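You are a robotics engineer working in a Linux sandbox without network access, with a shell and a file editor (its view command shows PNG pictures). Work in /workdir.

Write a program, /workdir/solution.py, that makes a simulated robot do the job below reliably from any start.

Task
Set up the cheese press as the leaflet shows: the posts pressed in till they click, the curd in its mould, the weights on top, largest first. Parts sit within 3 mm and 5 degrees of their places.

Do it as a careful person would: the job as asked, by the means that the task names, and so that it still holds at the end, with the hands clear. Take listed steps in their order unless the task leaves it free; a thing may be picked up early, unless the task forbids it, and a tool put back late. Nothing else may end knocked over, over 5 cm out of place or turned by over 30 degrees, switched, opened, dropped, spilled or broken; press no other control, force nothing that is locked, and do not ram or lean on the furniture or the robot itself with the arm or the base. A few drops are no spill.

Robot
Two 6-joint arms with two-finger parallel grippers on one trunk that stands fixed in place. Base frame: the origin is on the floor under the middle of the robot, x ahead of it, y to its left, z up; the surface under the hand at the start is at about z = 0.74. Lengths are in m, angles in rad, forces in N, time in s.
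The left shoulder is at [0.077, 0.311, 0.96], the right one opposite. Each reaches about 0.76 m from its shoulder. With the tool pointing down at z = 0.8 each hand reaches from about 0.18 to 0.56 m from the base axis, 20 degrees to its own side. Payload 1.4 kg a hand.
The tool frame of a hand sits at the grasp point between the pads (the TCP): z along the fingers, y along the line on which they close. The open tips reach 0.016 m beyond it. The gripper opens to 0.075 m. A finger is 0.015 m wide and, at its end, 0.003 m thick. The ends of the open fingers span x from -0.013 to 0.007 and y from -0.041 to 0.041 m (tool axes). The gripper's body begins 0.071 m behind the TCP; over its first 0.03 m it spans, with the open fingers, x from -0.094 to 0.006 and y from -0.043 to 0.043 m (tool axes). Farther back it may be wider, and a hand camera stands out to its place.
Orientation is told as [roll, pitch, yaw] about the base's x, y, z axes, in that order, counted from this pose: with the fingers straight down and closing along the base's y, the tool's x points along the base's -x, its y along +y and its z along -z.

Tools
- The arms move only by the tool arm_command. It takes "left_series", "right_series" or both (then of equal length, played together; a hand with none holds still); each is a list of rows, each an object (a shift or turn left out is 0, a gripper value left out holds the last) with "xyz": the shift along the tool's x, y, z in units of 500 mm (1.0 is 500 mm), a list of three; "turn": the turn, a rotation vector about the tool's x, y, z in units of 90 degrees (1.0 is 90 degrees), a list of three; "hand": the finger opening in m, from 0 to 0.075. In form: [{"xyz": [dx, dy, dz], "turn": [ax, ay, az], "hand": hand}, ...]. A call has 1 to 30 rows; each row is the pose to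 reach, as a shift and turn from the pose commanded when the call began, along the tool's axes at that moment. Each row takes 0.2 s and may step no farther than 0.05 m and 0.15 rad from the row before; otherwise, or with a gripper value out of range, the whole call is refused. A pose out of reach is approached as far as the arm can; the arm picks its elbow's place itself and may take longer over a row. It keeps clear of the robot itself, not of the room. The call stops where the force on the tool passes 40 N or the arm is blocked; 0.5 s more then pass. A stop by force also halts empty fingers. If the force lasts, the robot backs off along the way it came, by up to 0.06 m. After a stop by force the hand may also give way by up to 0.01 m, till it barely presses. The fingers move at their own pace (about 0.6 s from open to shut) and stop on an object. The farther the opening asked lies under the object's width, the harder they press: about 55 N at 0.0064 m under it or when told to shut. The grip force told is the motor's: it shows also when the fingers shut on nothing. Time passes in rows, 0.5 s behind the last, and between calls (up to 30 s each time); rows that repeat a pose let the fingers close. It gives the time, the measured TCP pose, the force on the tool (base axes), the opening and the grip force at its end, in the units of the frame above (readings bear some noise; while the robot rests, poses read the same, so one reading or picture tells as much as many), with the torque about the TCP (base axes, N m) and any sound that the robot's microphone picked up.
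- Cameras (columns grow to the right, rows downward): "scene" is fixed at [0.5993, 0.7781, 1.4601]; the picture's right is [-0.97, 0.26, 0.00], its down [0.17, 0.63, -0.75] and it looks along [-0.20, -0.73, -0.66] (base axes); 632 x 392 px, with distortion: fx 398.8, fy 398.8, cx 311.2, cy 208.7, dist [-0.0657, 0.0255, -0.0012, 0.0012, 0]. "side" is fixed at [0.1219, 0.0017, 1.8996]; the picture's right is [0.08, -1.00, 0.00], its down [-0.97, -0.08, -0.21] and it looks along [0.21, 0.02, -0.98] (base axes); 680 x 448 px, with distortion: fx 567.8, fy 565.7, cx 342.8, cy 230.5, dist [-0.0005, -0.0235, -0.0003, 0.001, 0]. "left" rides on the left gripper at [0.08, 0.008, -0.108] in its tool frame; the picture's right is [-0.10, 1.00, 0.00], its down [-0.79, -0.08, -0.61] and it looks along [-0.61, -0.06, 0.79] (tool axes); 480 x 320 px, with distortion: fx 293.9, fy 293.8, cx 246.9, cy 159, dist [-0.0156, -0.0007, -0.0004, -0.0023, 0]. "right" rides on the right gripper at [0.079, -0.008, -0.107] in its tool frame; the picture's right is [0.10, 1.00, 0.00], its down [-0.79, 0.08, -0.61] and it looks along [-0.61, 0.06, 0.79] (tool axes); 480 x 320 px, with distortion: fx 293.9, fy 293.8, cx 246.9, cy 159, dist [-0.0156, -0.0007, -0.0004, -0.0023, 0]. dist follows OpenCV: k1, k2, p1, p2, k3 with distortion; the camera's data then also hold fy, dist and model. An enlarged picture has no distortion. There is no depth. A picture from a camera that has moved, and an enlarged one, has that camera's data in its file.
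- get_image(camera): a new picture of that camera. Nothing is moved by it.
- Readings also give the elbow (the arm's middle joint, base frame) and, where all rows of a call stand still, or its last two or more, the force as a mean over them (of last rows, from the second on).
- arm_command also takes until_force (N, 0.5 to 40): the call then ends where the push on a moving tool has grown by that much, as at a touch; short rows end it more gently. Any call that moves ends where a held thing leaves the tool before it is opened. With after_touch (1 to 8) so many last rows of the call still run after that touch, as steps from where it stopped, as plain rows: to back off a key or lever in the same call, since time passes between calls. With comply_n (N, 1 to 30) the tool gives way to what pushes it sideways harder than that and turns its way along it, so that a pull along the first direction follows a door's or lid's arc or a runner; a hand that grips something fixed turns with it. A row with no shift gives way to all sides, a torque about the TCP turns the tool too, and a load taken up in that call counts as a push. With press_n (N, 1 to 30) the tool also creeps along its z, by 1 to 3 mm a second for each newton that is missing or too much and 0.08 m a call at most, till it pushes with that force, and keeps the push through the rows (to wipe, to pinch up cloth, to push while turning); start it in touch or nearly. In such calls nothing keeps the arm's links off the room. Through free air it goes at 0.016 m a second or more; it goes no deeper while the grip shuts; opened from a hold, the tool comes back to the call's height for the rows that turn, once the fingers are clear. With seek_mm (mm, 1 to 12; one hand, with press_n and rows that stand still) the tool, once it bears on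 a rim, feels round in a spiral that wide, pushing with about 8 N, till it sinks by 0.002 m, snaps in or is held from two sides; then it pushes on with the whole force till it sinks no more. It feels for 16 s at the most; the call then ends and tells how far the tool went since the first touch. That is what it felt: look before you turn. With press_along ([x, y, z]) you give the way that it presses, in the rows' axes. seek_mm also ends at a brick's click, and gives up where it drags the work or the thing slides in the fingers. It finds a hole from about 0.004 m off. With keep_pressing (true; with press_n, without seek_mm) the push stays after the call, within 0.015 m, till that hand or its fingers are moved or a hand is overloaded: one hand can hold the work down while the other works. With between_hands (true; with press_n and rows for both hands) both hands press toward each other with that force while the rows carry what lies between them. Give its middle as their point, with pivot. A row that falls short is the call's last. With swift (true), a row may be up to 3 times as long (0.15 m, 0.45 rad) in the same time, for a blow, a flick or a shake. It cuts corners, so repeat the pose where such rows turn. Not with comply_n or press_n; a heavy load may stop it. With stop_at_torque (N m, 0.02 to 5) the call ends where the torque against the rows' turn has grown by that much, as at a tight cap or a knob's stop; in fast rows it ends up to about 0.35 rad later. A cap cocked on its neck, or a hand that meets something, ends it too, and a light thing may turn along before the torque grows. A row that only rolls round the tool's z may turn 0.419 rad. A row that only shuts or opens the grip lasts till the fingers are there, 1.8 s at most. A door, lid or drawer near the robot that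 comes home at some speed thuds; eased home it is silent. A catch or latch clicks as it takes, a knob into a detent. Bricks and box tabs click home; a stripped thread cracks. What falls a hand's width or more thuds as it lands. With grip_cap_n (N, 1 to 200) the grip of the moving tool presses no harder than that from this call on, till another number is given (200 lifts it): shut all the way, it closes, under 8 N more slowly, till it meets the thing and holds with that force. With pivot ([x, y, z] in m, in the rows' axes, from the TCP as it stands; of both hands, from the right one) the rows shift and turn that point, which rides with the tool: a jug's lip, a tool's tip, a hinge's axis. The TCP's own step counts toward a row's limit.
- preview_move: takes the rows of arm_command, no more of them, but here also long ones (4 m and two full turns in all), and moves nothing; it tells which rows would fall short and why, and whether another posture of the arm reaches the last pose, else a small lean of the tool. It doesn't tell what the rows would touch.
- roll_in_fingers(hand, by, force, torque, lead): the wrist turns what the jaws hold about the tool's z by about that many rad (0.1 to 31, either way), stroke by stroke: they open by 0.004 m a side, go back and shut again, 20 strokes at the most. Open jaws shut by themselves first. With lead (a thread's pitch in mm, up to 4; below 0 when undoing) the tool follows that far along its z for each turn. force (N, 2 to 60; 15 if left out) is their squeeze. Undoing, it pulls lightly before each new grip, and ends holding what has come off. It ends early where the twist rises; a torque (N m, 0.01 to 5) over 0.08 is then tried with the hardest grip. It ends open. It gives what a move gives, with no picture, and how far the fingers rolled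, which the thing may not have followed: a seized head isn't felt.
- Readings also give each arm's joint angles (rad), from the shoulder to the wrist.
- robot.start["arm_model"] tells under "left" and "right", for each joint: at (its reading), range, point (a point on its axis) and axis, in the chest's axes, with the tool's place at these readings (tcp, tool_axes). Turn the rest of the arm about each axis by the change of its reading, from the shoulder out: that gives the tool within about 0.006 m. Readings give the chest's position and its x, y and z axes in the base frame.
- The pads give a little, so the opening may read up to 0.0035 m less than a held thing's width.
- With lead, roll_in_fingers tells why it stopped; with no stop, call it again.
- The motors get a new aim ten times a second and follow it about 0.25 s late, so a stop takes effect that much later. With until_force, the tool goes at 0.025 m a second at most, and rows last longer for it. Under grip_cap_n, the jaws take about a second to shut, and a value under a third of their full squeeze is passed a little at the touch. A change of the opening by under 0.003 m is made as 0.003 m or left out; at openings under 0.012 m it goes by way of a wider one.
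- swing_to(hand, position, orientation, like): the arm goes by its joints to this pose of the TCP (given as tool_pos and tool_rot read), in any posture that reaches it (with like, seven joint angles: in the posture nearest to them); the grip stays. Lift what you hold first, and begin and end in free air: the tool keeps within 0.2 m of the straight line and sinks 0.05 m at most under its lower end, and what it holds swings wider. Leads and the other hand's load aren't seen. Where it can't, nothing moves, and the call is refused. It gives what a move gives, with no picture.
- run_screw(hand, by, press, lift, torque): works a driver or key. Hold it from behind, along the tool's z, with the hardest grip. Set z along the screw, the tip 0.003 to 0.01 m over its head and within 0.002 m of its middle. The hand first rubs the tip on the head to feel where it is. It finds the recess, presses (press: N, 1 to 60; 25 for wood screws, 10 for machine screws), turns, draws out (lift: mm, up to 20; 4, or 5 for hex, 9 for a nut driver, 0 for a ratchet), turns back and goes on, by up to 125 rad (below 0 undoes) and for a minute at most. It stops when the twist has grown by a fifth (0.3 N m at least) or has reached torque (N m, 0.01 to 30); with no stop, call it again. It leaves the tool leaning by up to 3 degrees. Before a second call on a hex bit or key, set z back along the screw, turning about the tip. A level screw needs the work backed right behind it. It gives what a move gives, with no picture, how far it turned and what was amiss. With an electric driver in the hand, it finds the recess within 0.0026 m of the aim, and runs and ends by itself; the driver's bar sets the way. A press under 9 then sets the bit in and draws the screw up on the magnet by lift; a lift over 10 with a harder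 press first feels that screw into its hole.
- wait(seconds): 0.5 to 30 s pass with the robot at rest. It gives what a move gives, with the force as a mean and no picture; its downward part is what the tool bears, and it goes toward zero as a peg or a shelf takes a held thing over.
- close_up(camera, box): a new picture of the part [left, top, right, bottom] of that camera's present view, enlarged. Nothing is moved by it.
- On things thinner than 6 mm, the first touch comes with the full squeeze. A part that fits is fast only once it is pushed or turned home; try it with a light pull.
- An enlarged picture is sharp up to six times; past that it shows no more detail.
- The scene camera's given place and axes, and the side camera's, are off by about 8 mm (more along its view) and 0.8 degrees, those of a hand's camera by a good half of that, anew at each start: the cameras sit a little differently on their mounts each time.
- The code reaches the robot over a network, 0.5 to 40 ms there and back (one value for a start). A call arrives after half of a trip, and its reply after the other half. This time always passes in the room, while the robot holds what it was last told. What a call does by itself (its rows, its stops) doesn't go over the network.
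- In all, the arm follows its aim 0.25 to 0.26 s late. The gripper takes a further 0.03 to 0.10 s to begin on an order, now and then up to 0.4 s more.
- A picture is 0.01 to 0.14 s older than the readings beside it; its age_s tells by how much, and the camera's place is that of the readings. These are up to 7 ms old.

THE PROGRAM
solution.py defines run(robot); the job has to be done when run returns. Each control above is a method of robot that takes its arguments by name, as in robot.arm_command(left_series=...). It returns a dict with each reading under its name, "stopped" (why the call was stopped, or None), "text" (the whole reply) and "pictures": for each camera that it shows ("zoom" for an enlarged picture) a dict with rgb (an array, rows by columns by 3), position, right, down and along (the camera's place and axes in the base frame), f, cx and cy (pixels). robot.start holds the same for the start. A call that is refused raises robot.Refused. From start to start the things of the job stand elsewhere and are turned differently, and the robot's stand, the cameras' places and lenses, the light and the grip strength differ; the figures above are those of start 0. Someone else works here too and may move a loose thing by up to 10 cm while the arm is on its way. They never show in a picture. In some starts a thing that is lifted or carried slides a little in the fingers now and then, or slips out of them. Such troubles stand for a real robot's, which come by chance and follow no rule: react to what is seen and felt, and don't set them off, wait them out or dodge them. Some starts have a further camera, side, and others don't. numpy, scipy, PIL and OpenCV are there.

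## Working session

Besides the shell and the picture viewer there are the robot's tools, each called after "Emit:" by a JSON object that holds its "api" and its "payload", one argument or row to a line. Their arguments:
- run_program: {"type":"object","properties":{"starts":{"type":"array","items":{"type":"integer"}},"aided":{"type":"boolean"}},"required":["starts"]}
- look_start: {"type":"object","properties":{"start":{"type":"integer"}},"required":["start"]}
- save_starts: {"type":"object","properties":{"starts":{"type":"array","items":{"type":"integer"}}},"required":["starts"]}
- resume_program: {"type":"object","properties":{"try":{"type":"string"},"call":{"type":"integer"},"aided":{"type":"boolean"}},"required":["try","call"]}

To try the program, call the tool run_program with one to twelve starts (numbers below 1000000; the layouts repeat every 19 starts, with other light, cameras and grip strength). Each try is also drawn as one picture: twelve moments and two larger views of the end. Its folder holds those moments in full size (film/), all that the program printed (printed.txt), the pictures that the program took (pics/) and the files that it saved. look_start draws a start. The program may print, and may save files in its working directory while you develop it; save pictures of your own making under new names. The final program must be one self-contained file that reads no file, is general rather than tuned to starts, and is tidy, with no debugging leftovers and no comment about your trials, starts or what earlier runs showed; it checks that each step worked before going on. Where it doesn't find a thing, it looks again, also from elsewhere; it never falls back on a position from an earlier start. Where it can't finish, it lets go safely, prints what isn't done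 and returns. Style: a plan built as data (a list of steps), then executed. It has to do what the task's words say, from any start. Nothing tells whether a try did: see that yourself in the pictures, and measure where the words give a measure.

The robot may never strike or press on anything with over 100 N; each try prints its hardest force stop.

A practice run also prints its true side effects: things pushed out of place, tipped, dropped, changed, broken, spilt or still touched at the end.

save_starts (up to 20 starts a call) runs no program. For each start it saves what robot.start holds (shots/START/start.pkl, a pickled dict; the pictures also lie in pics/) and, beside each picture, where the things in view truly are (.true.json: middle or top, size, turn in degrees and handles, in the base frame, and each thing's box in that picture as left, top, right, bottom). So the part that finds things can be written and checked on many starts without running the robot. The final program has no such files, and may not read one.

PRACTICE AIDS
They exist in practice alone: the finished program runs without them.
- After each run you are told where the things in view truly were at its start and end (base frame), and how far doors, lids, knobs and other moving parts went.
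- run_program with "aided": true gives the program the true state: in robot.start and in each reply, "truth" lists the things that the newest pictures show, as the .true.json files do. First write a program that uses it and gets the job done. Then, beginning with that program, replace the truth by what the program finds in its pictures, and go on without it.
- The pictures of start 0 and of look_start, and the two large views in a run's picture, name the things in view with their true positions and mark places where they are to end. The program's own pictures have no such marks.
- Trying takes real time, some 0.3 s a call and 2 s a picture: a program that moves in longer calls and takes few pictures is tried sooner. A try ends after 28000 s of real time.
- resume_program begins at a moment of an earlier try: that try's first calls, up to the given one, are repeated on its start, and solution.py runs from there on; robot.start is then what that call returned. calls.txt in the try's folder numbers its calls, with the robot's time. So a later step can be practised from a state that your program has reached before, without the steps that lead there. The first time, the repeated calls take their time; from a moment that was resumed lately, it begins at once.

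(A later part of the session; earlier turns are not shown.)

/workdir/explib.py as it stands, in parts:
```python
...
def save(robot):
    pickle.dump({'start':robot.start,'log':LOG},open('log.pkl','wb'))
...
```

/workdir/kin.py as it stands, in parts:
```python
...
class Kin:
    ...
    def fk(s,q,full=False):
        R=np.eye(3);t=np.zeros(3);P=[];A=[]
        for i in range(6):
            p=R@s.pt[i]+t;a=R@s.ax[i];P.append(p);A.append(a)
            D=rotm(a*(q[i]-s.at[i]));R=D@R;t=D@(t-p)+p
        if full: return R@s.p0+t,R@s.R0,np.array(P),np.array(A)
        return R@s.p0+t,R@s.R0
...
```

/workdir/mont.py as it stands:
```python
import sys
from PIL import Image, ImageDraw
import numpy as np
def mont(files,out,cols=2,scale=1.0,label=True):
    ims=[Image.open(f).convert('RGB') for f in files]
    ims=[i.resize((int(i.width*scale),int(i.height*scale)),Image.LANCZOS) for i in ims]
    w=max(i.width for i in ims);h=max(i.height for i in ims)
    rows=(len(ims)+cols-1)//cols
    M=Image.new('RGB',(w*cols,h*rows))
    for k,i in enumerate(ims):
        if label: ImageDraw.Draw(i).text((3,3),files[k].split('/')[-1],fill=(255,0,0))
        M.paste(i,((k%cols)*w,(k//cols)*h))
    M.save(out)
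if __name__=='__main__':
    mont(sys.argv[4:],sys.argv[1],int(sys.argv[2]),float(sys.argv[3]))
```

View /workdir/start0/pics/000_scene.png

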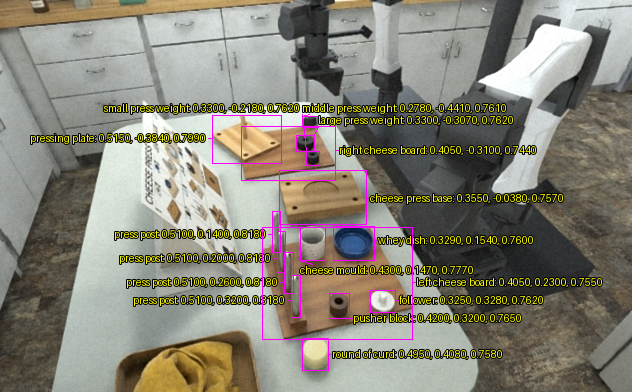

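View /workdir/start0/pics/000_side.png

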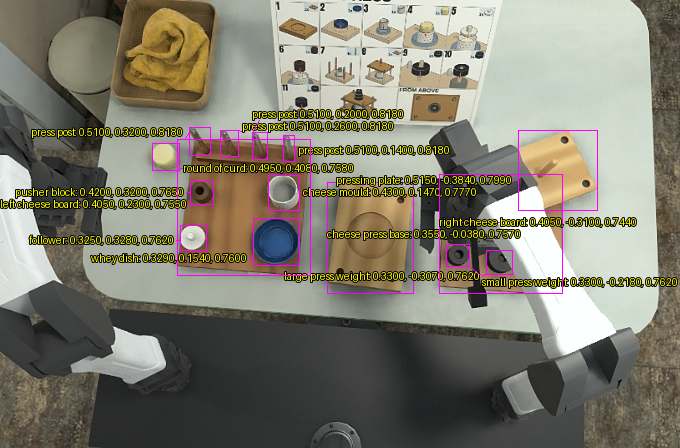

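```bash
cd /workdir; ls shots/1 shots/1/pics; cat shots/1/pics/*scene.true.json | head -c 2500; echo; cat tools_layout.py; cat t9.py; ls runs runs/005_start0 | head -40
```

```text
shots/1:
pics
start.pkl

shots/1/pics:
000_left.json
000_left.png
000_left.true.json
000_right.json
000_right.png
000_right.true.json
000_scene.json
000_scene.png
000_scene.true.json
000_side.json
000_side.png
000_side.true.json
{"time_s": 0.0, "things": [{"name": "cheese press base", "centre": [0.284, 0.072, 0.757], "size": [0.21, 0.15, 0.035], "yaw": 159.0, "tilt": 0, "foot_top_z": [0.74, 0.775], "box": [282, 210, 355, 276]}, {"name": "whey dish", "centre": [0.277, 0.272, 0.76], "size": [0.095, 0.095, 0.022], "yaw": -93.0, "tilt": 0, "foot_top_z": [0.749, 0.771], "box": [376, 217, 413, 243]}, {"name": "cheese mould", "centre": [0.381, 0.248, 0.777], "size": [0.059, 0.059, 0.056], "yaw": -93.0, "tilt": 0, "foot_top_z": [0.749, 0.805], "box": [386, 234, 409, 267]}, {"name": "round of curd", "centre": [0.48, 0.508, 0.758], "size": [0.05, 0.05, 0.037], "yaw": -87.0, "tilt": 0, "foot_top_z": [0.74, 0.777], "box": [505, 259, 531, 283]}, {"name": "follower", "centre": [0.273, 0.418, 0.762], "size": [0.051, 0.051, 0.027], "yaw": -10.0, "tilt": 0, "foot_top_z": [0.749, 0.776], "box": [435, 218, 455, 232]}, {"name": "pusher block", "centre": [0.379, 0.326, 0.765], "size": [0.04, 0.038, 0.032], "yaw": -179.0, "tilt": 0, "foot_top_z": [0.749, 0.781], "box": [420, 241, 435, 261]}, {"name": "pressing plate", "centre": [0.441, -0.311, 0.799], "size": [0.2, 0.14, 0.1], "yaw": -60.0, "tilt": 0, "foot_top_z": [0.749, 0.849], "box": [103, 266, 217, 352]}, {"name": "large press weight", "centre": [0.213, -0.237, 0.76], "size": [0.058, 0.058, 0.026], "yaw": -152.0, "tilt": 14, "foot_top_z": [0.737, 0.782], "box":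 [186, 227, 210, 245]}, {"name": "middle press weight", "centre": [0.245, -0.33, 0.762], "size": [0.05, 0.05, 0.027], "yaw": -82.0, "tilt": 0, "foot_top_z": [0.749, 0.776], "box": [149, 237, 172, 257]}, {"name": "small press weight", "centre": [0.276, -0.138, 0.762], "size": [0.042, 0.042, 0.027], "yaw": 39.0, "tilt": 0, "foot_top_z": [0.749, 0.776], "box": [229, 237, 246, 256]}, {"name": "press post", "centre": [0.471, 0.416, 0.818], "size": [0.014, 0.014, 0.139], "yaw": -93.0, "tilt": 0, "foot_top_z": [0.749, 0.888], "box": [477, 228, 495, 271]}, {"name": "press post", "centre": [0.467, 0.356, 0.818], "size": [0.014, 0.014, 0.139], "yaw": -93.0, "tilt": 0, "foot_top_z": [0.749, 0.888], "box": [453, 230, 469, 274]}, {"name": "press post", "centre": [0.464, 0.296, 0.818], "size": [0.014, 0.014, 0.139], "yaw": -93.0, "tilt": 0, "foot_top_z": [0.749, 0.888], "box": [428, 232, 443, 276]}, {"name": "press post", "centre": [0.46, 0.236, 0.818], "size": [0.014, 0.014, 0.139], "yaw": -93.0, "tilt": 0, "foot_top_z": [0.749, 0.888], "box": [403, 234, 415, 278]}, {"name": "left cheese board", "centre"
import json,glob,pickle,numpy as np
for s in range(20):
    th={}
    for c in ['scene','side','left','right']:
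        try: d=json.load(open(f'shots/{s}/pics/000_{c}.true.json'))
        except: continue
        for t in d['things']:
            th[(t['name'],tuple(t['centre']))]=t
    st=pickle.load(open(f'shots/{s}/start.pkl','rb'))
    print('==',s,list(st['pictures']),st['left_tool_pos'],st['right_tool_pos'],st['chest position'],st['pictures']['scene']['position'], st['pictures']['scene']['rgb'].shape, st['pictures']['scene']['f'])
    for k,t in sorted(th.items()):
        print('  %-22s'%t['name'],t['centre'],t['size'],t['yaw'],t['tilt'],t['foot_top_z'])
import pickle
from vis import *
from kin import *
from scipy.optimize import least_squares
from PIL import Image
np.set_printoptions(precision=2,suppress=True,linewidth=190)
out=pickle.load(open('cal.pkl','rb'))
exec(open('t5.py').read().split("out=pickle.load(open('cal.pkl','rb'))")[1].split('for key')[0])
curves={}
for s in (0,1,7):
  d=pickle.load(open(f'runs/004_start{s}/log.pkl','rb'))
  for side in('left','right'):
    o=out[s,side];k,X,Tb=o['k'],o['X'],o['Tb'];lg=[x for x in d['log'] if x['side']==side]
    Xs=[inv(pose(x['last'][side+'_tool_pos'],rpy2R(x['last'][side+'_tool_rot'])))@View(x['pic']).told for x in lg]
    X=nudged(X,np.mean([gap(a,X) for a in Xs],0))
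    rec=[r for r in o['rec'] if r['tag']=='cal' and r['qual']>0.7]
    for r in rec: t=r['told']@inv(X);r['q']=k.ik(t[:3,3],t[:3,:3],r['q'])[0]
    G=np.array([grav(k,r['q']) for r in rec])
    def res(x,raw=False):
        e=[];B=nudged(Tb,np.r_[x[12:14],0,0,0,x[14]])
        for r,g in zip(rec,G):
            dq=x[:6]+np.r_[0,x[15:18],x[17],0]*(g-[0,8,5.4,0,0,0])
            e.append(gap(pose(*k.fk(r['q']+dq))@nudged(X,x[6:12])@r['rel'],B))
        e=np.array(e)
        if raw: return e
        return np.r_[(e/([1e-3]*3+[0.003]*3)).ravel(),x[:6]/0.04,x[6:9]/0.004,x[9:12]/0.007,x[12:14]/0.0005,x[14]/0.005,x[15:]/[0.002,0.002,0.01]]
    x=least_squares(res,np.zeros(18)).x;e=res(x,True)
    print(s,side,'X',X[:3,3]*1e3,'rms',np.sqrt((e**2).mean(0))*([1e3]*3+[57.3]*3),'off',x[:6]*57.3,'mount',x[6:9]*1e3,x[9:12]*57.3,'c',x[15:]*57.3)
    ims=np.array([x_['pic']['rgb'] for x_ in lg if x_['tag']=='cal']).astype(np.float32).mean(3)
    med=np.median(ims,0);v=View(lg[0]['pic']);v.T=nudged(X,x[6:12])
    big=cv2.resize(med,None,fx=4,fy=4,interpolation=cv2.INTER_CUBIC)
    thr=(np.median(med[190:220,130:160])+np.median(med[100:120,150:350]))/2
    m=(big<thr).astype(np.uint8);m[:360]=0;m[900:]=0
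    cs=sorted(cv2.findContours(m,cv2.RETR_EXTERNAL,cv2.CHAIN_APPROX_NONE)[0],key=cv2.contourArea)[-2:]
    for c in cs:
        uv=(c[:,0]+0.5)/4-0.5;uv=uv[uv[:,1]<222];ap=uv[uv[:,1]<uv[:,1].min()+0.6].mean(0);sg=1 if ap[0]>247 else -1
        D=v.rays(uv);o3=v.T[:3,3]
        outer=(uv[:,0]-ap[0]-0.0*(uv[:,1]-ap[1]))*sg>0.25*(uv[:,1]-ap[1])
        Po=o3+D*((0.007-o3[0])/D[:,0])[:,None];Pi=o3+D*((sg*0.0375-o3[1])/D[:,1])[:,None]
        da=v.rays(ap)[0];Pa=o3+da*(0.005-o3[0])/da[0]
        zs=[12,8,4,0,-5,-10,-15,-20,-25,-30,-35]
        f=lambda P,j,sel:[np.median(P[sel&(np.abs(P[:,2]*1e3-z)<0.7),j])*1e3 if (sel&(np.abs(P[:,2]*1e3-z)<0.7)).any() else np.nan for z in zs]
        curves[s,side,sg]=(np.array(f(Po,1,outer))*sg-37.5,np.array(f(Pi,0,~outer)))
        print('   apex',Pa*1e3,'thick',np.round(curves[s,side,sg][0],1),'far',np.round(curves[s,side,sg][1],0))
print(np.nanmean([c[0] for c in curves.values()],0),np.nanmedian([c[1] for c in curves.values()],0))
runs:
002_start4
003_start0
004_start0
004_start1
004_start7
005_start0

runs/005_start0:
calls.txt
film
film.png
log.pkl
pics
printed.txt
solution.py
```

```bash
cd /workdir; python - <<'E'
import pickle,glob,json
import numpy as np
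from PIL import Image,ImageDraw
ims=[]
for s in range(1,13):
    st=pickle.load(open(f'shots/{s}/start.pkl','rb'))
    im=Image.fromarray(st['pictures']['scene']['rgb']).resize((520,322))
    ImageDraw.Draw(im).text((3,3),str(s)+str(list(st['pictures'])),fill=(255,0,0))
    ims.append(np.array(im))
Image.fromarray(np.vstack([np.hstack(ims[i:i+3]) for i in range(0,12,3)])).save('v/a.png')
E
```

```text
(no output)
```

View /workdir/v/a.png

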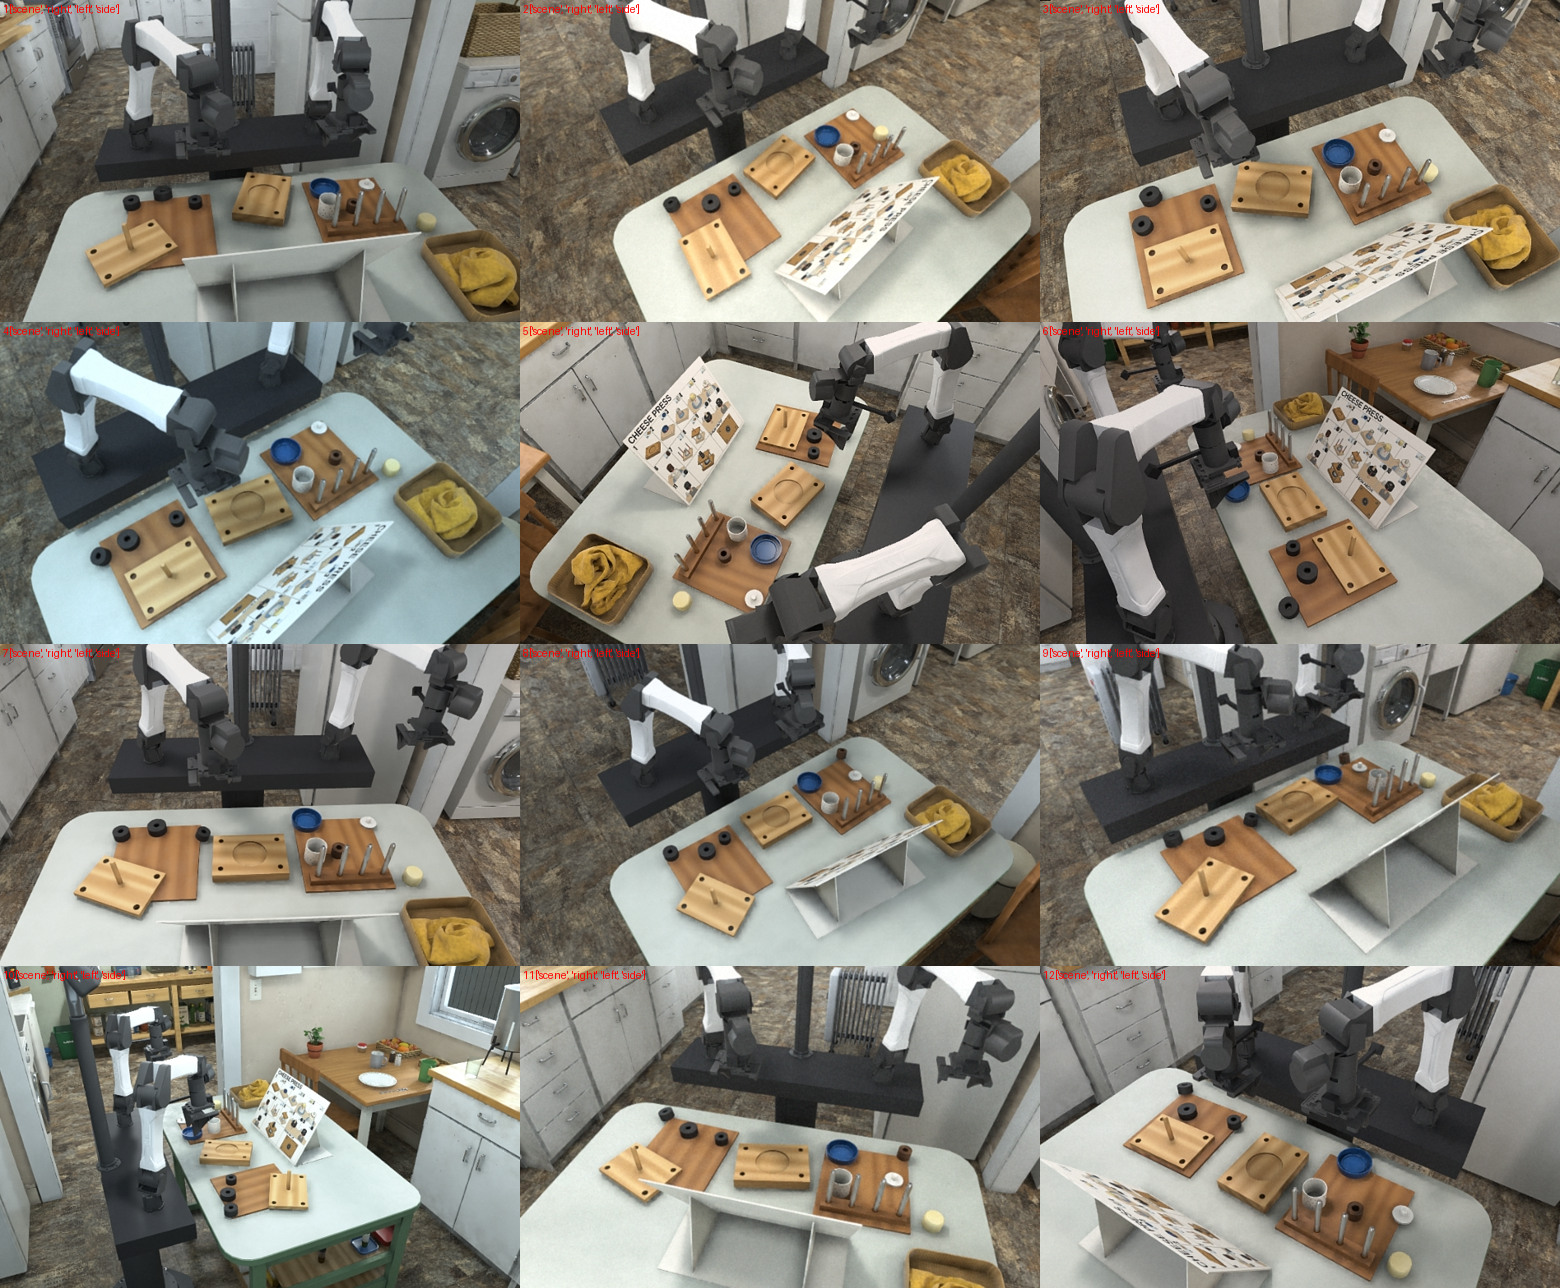

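```bash
cd /workdir; ls v runs/002_start4/pics runs/003_start0/pics | head -80; python tools_layout.py > v/layouts.txt; python - <<'E'
import pickle
d=pickle.load(open('runs/005_start0/log.pkl','rb'))
for i,x in enumerate(d['log']): print(i,x['tag'],x['side'],x['cam'],x['pic']['rgb'].shape,round(x['pic']['f']),end=' | ')
print(d['start']['truth'][0]); print([k for k in d['start']])
E
```

```text
runs/002_start4/pics:
000_left.json
000_left.png
000_right.json
000_right.png
000_scene.json
000_scene.png
000_side.json
000_side.png
001_zoom.json
001_zoom.png
002_zoom.json
002_zoom.png
003_zoom.json
003_zoom.png
004_zoom.json
004_zoom.png
005_zoom.json
005_zoom.png
006_zoom.json
006_zoom.png
007_zoom.json
007_zoom.png
008_zoom.json
008_zoom.png
009_zoom.json
009_zoom.png
010_zoom.json
010_zoom.png
011_zoom.json
011_zoom.png

runs/003_start0/pics:
000_left.json
000_left.png
000_right.json
000_right.png
000_scene.json
000_scene.png
000_side.json
000_side.png
061_left.json
061_left.png
062_zoom.json
062_zoom.png
063_zoom.json
063_zoom.png

v:
a.png
b.png
c.png
scene_0.png
scene_12.png
scene_18.png
scene_6.png
side_0.png
side_12.png
side_18.png
side_6.png
0 whey dish left left (320, 480, 3) 758 | 1 whey dish left left (320, 480, 3) 812 | 2 cheese mould left left (320, 480, 3) 956 | 3 cheese mould left left (320, 480, 3) 1026 | 4 follower left left (320, 480, 3) 1315 | 5 follower left left (320, 480, 3) 1393 | 6 pusher block left left (320, 480, 3) 1437 | 7 pusher block left left (320, 480, 3) 1533 | 8 round of curd left left (320, 480, 3) 1183 | 9 round of curd left left (320, 480, 3) 1394 | 10 posttop left left (320, 480, 3) 1394 | 11 posttop left left (320, 480, 3) 1394 | 12 postfoot left left (320, 480, 3) 1909 | 13 large press weight right right (320, 480, 3) 1098 | 14 large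 press weight right right (320, 480, 3) 1026 | 15 middle press weight right right (320, 480, 3) 1183 | 16 middle press weight right right (320, 480, 3) 1098 | 17 small press weight right right (320, 480, 3) 1437 | 18 small press weight right right (320, 480, 3) 1316 | 19 plate right right (320, 480, 3) 447 | 20 plate right right (320, 480, 3) 447 | 21 peg right right (320, 480, 3) 1584 | 22 grip right right (320, 480, 3) 288 | 23 grip right right (320, 480, 3) 668 | 24 grip right right (320, 480, 3) 288 | 25 grip right right (320, 480, 3) 668 | 26 grip right right (320, 480, 3) 288 | 27 grip right right (320, 480, 3) 668 | 28 grip right right (320, 480, 3) 288 | 29 grip right right (320, 480, 3) 668 | 30 grip right right (320, 480, 3) 288 | 31 grip right right (320, 480, 3) 668 | 32 grip right right (320, 480, 3) 288 | 33 grip right right (320, 480, 3) 668 | {'name': 'cheese press base', 'centre': [0.355, -0.038, 0.757], 'size': [0.21, 0.15, 0.035], 'yaw': 177.0, 'tilt': 0, 'foot_top_z': [0.74, 0.775]}
['stopped', 'text', 't', 'left_tool_pos', 'left_tool_rot', 'left_force', 'left_wrist_torque', 'left_gripper_width', 'left_finger_force', 'left_joint angles', 'left_elbow', 'right_tool_pos', 'right_tool_rot', 'right_force', 'right_wrist_torque', 'right_gripper_width', 'right_finger_force', 'right_joint angles', 'right_elbow', 'chest position', 'chest axes', 'truth', 'pictures', 'arm_model']
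```

```bash
cd /workdir; python mont.py v/a.png 3 1.0 runs/002_start4/pics/00[1-9]_zoom.png runs/002_start4/pics/01[01]_zoom.png; python - <<'E'
import pickle,numpy as np
from PIL import Image
d=pickle.load(open('runs/005_start0/log.pkl','rb'))
ims=[np.pad(d['log'][i]['pic']['rgb'],((0,9),(0,9),(0,0)))[:320,:480] for i in (0,2,4,7,8,10,12,13,19,21,22,26)]
Image.fromarray(np.vstack([np.hstack(ims[i:i+3]) for i in range(0,12,3)])).save('v/b.png')
E
```

```text
(no output)
```

View /workdir/v/a.png

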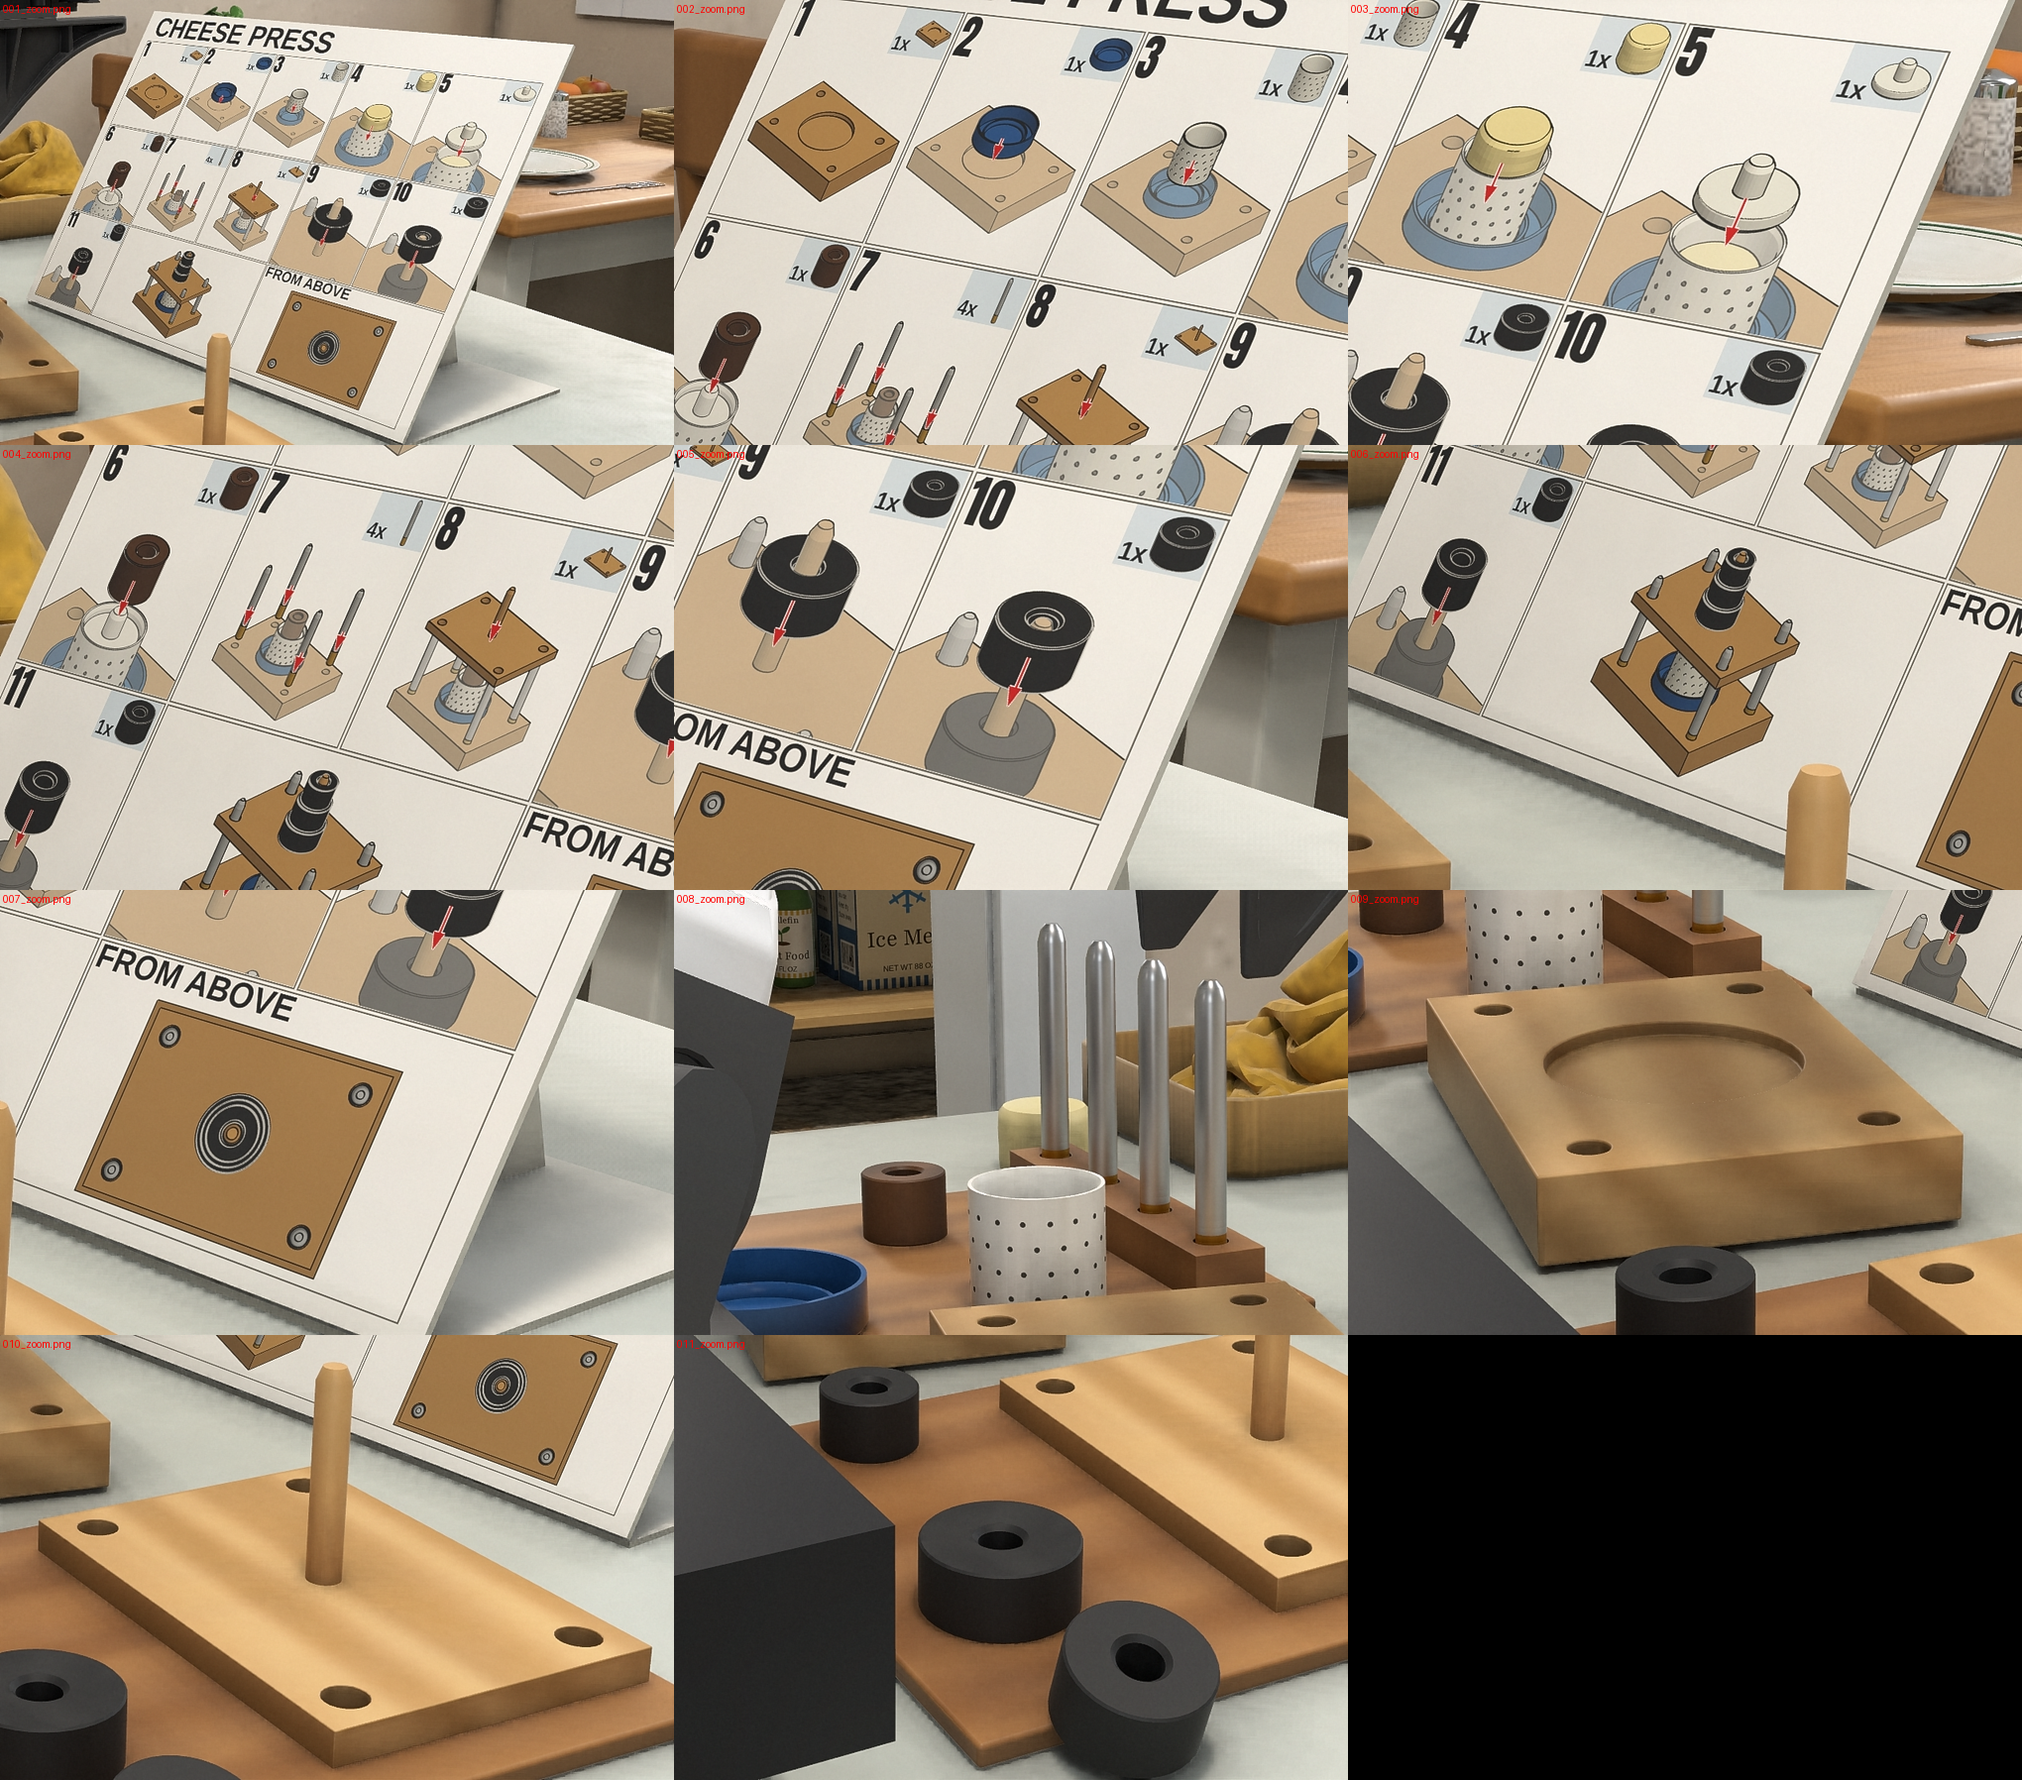

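View /workdir/v/b.png

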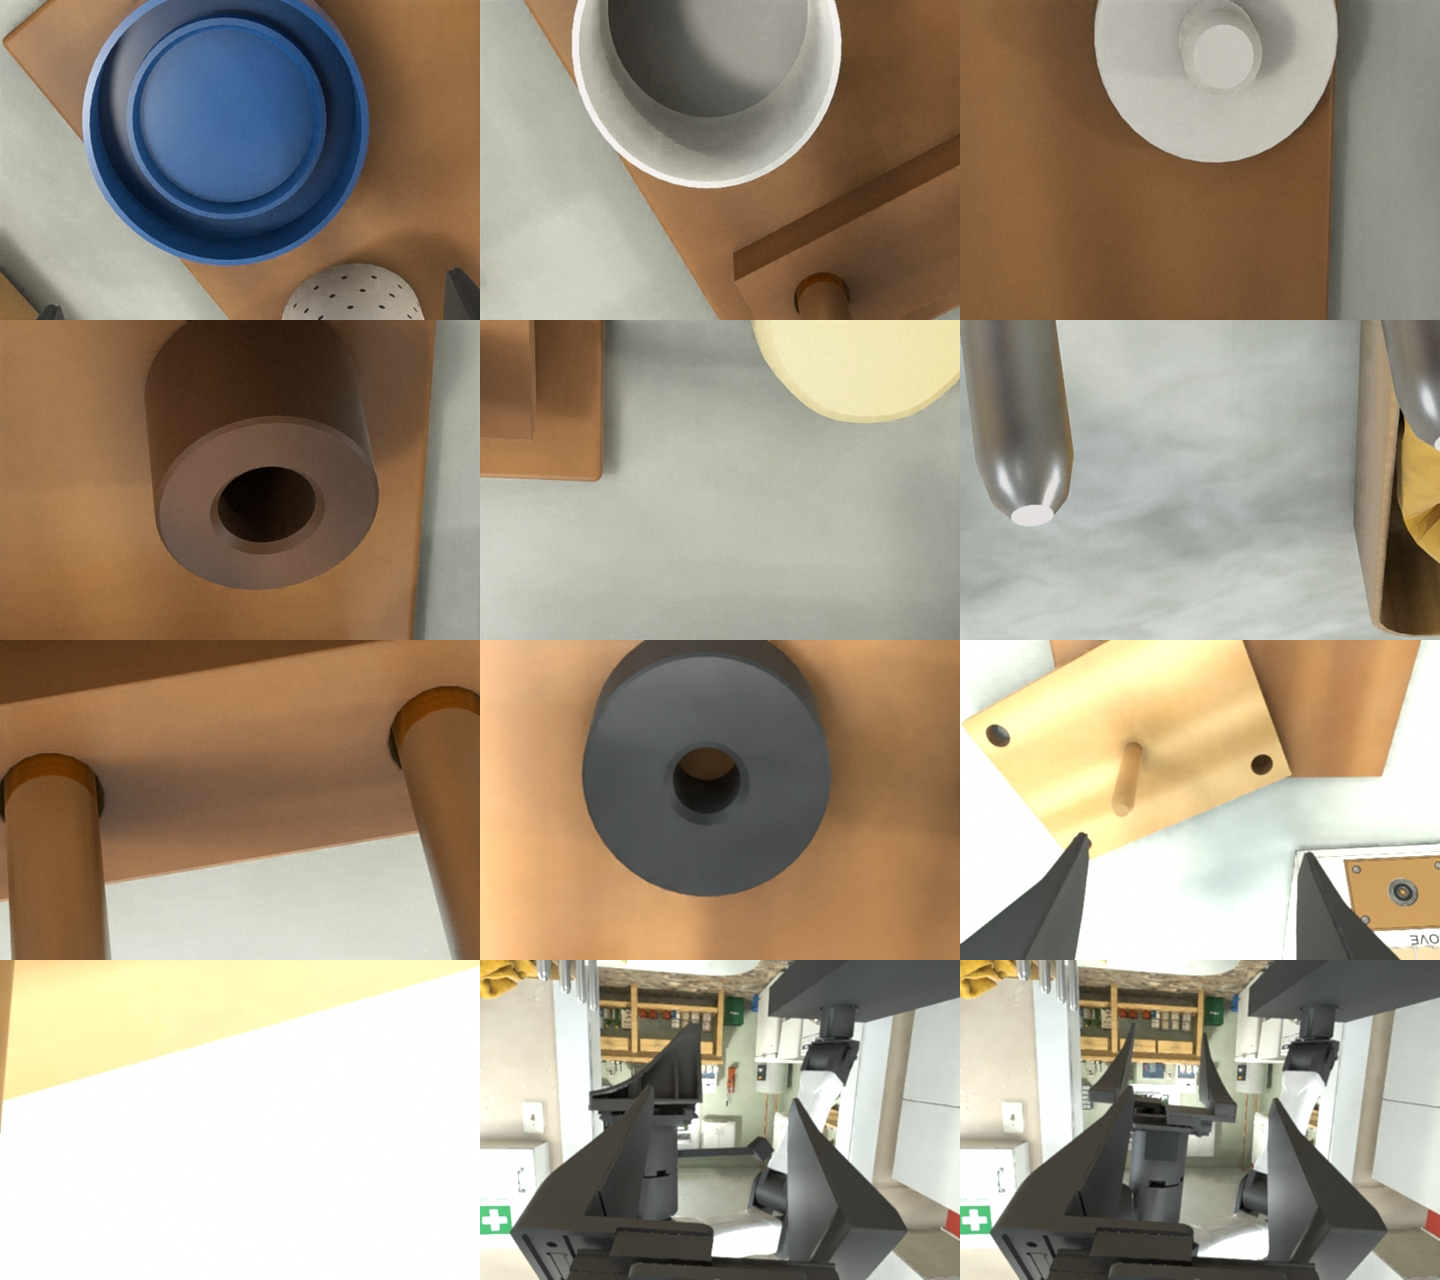

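```bash
cd /workdir; python - <<'E'
import pickle,numpy as np
from PIL import Image
d=pickle.load(open('runs/005_start0/log.pkl','rb'))
ims=[np.pad(d['log'][i]['pic']['rgb'],((0,9),(0,9),(0,0)))[:320,:480][::-1,::-1] for i in (23,25,27,29,31,33)]
ims=[(255*(i/255.)**0.6).astype(np.uint8) for i in ims]
Image.fromarray(np.vstack([np.hstack(ims[i:i+3]) for i in range(0,6,3)])).save('v/b.png')
p=d['log'][0]['pic'];print({k:v for k,v in p.items() if k!='rgb'})
print(d['start']['arm_model']['left'])
E
grep == v/layouts.txt | cut -c1-170 | head -8; python t9.py | grep -E "apex|rms" | cut -c1-60; df -h /workdir | tail -1; cat runs/005_start0/calls.txt | head -5; ls runs/005_start0/pics | head -12
```

```text
{'position': array([0.2526, 0.2057, 1.0129]), 'right': array([0.5586, 0.8294, 0.0077]), 'down': array([ 0.616 , -0.4212,  0.6657]), 'along': array([ 0.5554, -0.3671, -0.7463]), 'f': 758.2, 'cx': 240.0, 'cy': 392.1, 'age_s': 0.039}
{'at': [-0.55781, 0.0932, 0.0, 1.62263, 1.42087, 1.57848, -0.55798], 'range': [[-2.58309, 3.01942], [-1.53589, 2.05949], [0.0, 0.0], [0.03491, 3.05433], [-1.53589, 1.53589], [0.03491, 3.10669], [-2.05949, 2.05949]], 'point': [[0.06, 0.3, -0.0409], [0.077, 0.3106, 0.0], [0.077, 0.3106, 0.0], [0.0978, 0.3236, 0.2629], [0.3108, 0.4565, 0.2868], [0.3446, 0.4776, 0.213], [0.3111, 0.457, 0.1775]], 'axis': [[0.0, 0.0, -1.0], [-0.5294, 0.8484, 0.0], [0.0, 0.0, 0.0], [-0.5294, 0.8484, 0.0], [-0.5294, 0.8484, 0.0], [0.8484, 0.5294, 0.0048], [0.0, -0.0091, 1.0]], 'slides': [False, False, False, False, False, False, False], 'tcp': [0.2671, 0.4582, 0.0465], 'tool_axes': [[-1.0, 0.0001, 0.0], [0.0001, 1.0, 0.0091], [0.0, 0.0091, -1.0]]}
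== 0 ['scene', 'right', 'left', 'side'] [0.2668, 0.4583, 1.0066] [0.2918, -0.1624, 1.0215] [-0.0, -0.0001, 0.9598] [0.5993 0.7781 1.4601] (392, 632, 3) 398.8
== 1 ['scene', 'right', 'left', 'side'] [0.3218, 0.2725, 0.9667] [0.3228, -0.09, 0.9666] [-0.0, 0.0, 0.96] [ 1.1389 -0.0948  1.442 ] (392, 632, 3) 436.5
== 2 ['scene', 'right', 'left', 'side'] [0.2564, 0.4704, 0.9658] [0.3095, -0.1265, 1.0061] [-0.0001, 0.0001, 0.9599] [ 0.9108 -0.3699  1.6683] (392, 632, 3) 378.3
== 3 ['scene', 'right', 'left', 'side'] [0.2852, 0.4271, 0.964] [0.3333, -0.2109, 0.9668] [-0.0002, -0.0001, 0.9601] [ 0.8686 -0.2533  1.6793] (392, 632, 3) 462.0
== 4 ['scene', 'right', 'left', 'side'] [0.2411, 0.4927, 1.0269] [0.3224, -0.0883, 0.9654] [-0.0001, -0.0, 0.9598] [ 0.7829 -0.2316  1.7022] (392, 632, 3) 450.1
== 5 ['scene', 'right', 'left', 'side'] [0.2312, 0.4928, 1.0216] [0.3168, -0.097, 0.9666] [-0.0002, 0.0, 0.9601] [0.2504 0.583  1.6832] (392, 632, 3) 393.8
== 6 ['scene', 'right', 'left', 'side'] [0.249, 0.4823, 0.9653] [0.2613, -0.0814, 0.9944] [0.0, -0.0001, 0.96] [ 0.2124 -0.6155  1.508 ] (392, 632, 3) 371.4
== 7 ['scene', 'right', 'left', 'side'] [0.246, 0.482, 1.0156] [0.3229, -0.0844, 0.9651] [-0.0001, 0.0, 0.96] [ 1.1158 -0.0265  1.5521] (392, 632, 3) 446.1
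0 left X [  79.44    8.37 -108.84] rms [1.37 1.04 0.86 0.21 
   apex [ 5.   40.28 16.05] thick [ 2.5  3.3  4.   4.7  5.6 
   apex [   5.   -145.42   81.79] thick [91.1 88.3 85.4 82.6
0 right X [  80.44   -8.35 -107.29] rms [0.65 1.1  1.11 0.17
   apex [  5.   -40.63  20.26] thick [ 4.   4.7  5.4  6.1  7
   apex [  5.   154.14 109.62] thick [90.6 87.9 85.2 82.6 79
1 left X [  80.2     8.02 -109.01] rms [0.8  0.66 1.03 0.16 
   apex [ 5.   39.65 14.02] thick [ nan  2.5  3.3  4.   4.9 
   apex [   5.   -155.54  106.35] thick [102.2  99.3  96.4  
1 right X [  79.85   -9.08 -107.76] rms [1.25 1.66 1.37 0.19
   apex [  5.   -41.34  16.97] thick [ 3.9  4.6  5.3  6.   6
   apex [  5.   111.88  86.23] thick [74.7 72.  69.3 66.7 63
7 left X [  79.59    7.26 -108.72] rms [0.91 0.97 1.49 0.24 
   apex [  5.   -39.95  16.07] thick [ 2.2  3.2  3.8  4.6  5
   apex [ 5.   39.53 16.05] thick [ 1.5  2.5  3.2  4.1  4.9 
7 right X [  79.31   -6.8  -107.62] rms [0.99 0.84 1.16 0.2 
   apex [ 5.   40.32 14.87] thick [ 2.2  3.5  4.4  5.   6.1 
   apex [  5.   -38.1   14.13] thick [ nan  0.9  1.7  2.4  3
/dev/vda        252G  1.9G   80G   3% /
1 1.6 s arm_command
2 3.9 s arm_command
3 6.2 s arm_command
4 6.2 s close_up
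5 8.3 s arm_command
000_left.json
000_left.png
000_right.json
000_right.png
000_scene.json
000_scene.png
000_side.json
000_side.png
005_zoom.json
005_zoom.png
007_zoom.json
007_zoom.png
```

View /workdir/v/b.png

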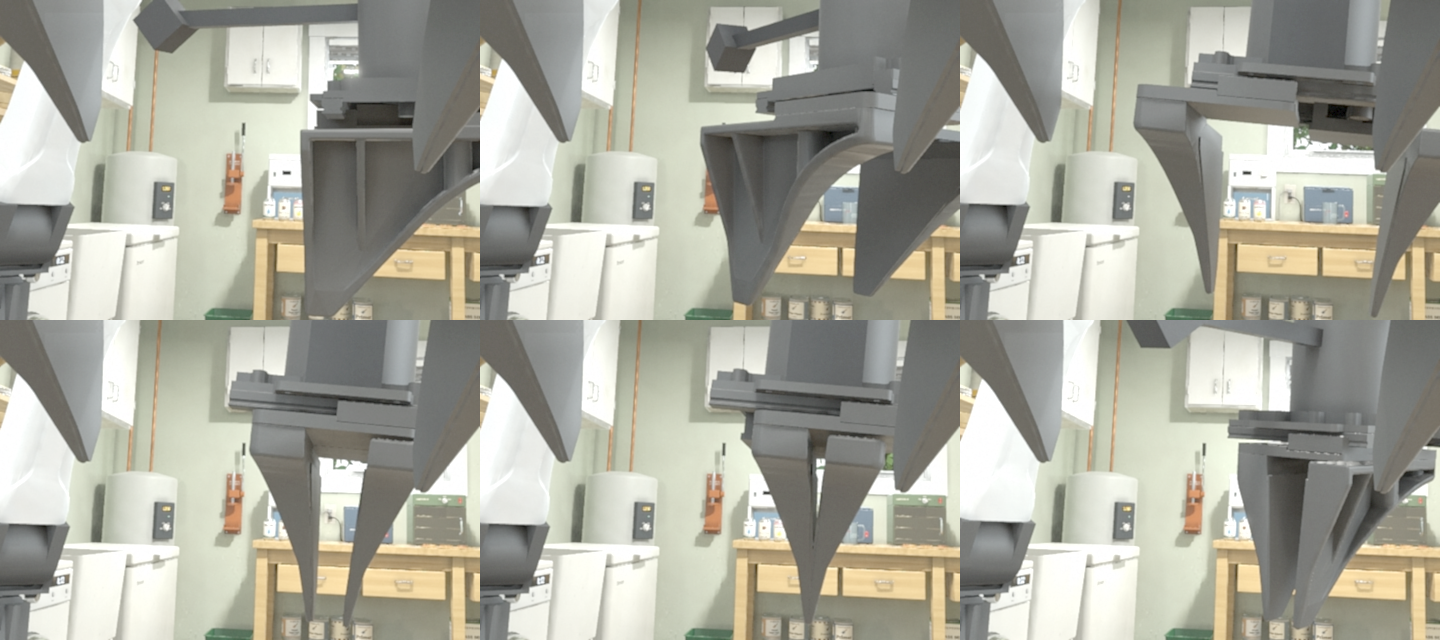

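```bash
cd /workdir; cat > lay.py <<'E'
import json,pickle,numpy as np
def things(s):
    th={}
    for c in ['scene','side','left','right']:
        try: d=json.load(open(f'/workdir/shots/{s}/pics/000_{c}.true.json'))
        except FileNotFoundError: continue
        for t in d['things']: th[(t['name'],tuple(t['centre']))]=t
    return list(th.values())
E
python - <<'E'
from lay import *
import collections
print(collections.Counter(t['name'] for s in range(19) for t in things(s)))
for s in range(19):
    th=things(s);g=lambda n:[t for t in th if n in t['name']]
    f=lambda t:'%.3f %+.3f'%tuple(t['centre'][:2])
    print(s,'base',f(g('base')[0]),int(g('base')[0]['yaw']),'| plate',f(g('plate')[0]),int(g('plate')[0]['yaw']),g('plate')[0]['tilt'],'| Lb',f(g('left cheese')[0]),'Rb',f(g('right cheese')[0]),'| curd',f(g('curd')[0]),'minx L %.3f R %.3f'%(min(t['centre'][0] for n in('dish','mould','foll','push') for t in g(n)),min(t['centre'][0] for t in g('weight'))))
from kin import *
G=[]
for s in range(19):
  st=pickle.load(open(f'shots/{s}/start.pkl','rb'))
  for side in('left','right'):
    k=Kin(st,side);p,R,P,A=k.fk(np.array([0,0,1,1,1,0])*np.pi/2,True);c=np.array(st['chest position'])
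    G.append(np.r_[(P-c)[:,[0,2]].ravel(),(p-c)[[0,2]],abs(p[1])])
print(np.round(np.mean(G,0)*1e3,1));print(np.round(np.std(G,0)*1e3,1))
E
```

```text
Counter({'press post': 76, 'cheese press base': 19, 'whey dish': 19, 'cheese mould': 19, 'round of curd': 19, 'follower': 19, 'pusher block': 19, 'pressing plate': 19, 'large press weight': 19, 'middle press weight': 19, 'small press weight': 19, 'right cheese board': 19, 'left cheese board': 18, 'cheese press leaflet': 1})
0 base 0.355 -0.038 177 | plate 0.515 -0.384 116 0 | Lb 0.405 +0.230 Rb 0.405 -0.310 | curd 0.495 +0.408 minx L 0.325 R 0.278
1 base 0.284 +0.072 159 | plate 0.441 -0.311 -60 0 | Lb 0.361 +0.332 Rb 0.363 -0.215 | curd 0.480 +0.508 minx L 0.273 R 0.213
2 base 0.430 -0.002 -76 | plate 0.581 -0.349 177 0 | Lb 0.505 +0.280 Rb 0.501 -0.271 | curd 0.531 +0.385 minx L 0.399 R 0.356
3 base 0.359 -0.107 -119 | plate 0.468 -0.383 -91 0 | Lb 0.405 +0.180 Rb 0.406 -0.382 | curd 0.490 +0.322 minx L 0.322 R 0.245Traceback (most recent call last):
  File "<stdin>", line 7, in <module>
IndexError: list index out of range
```

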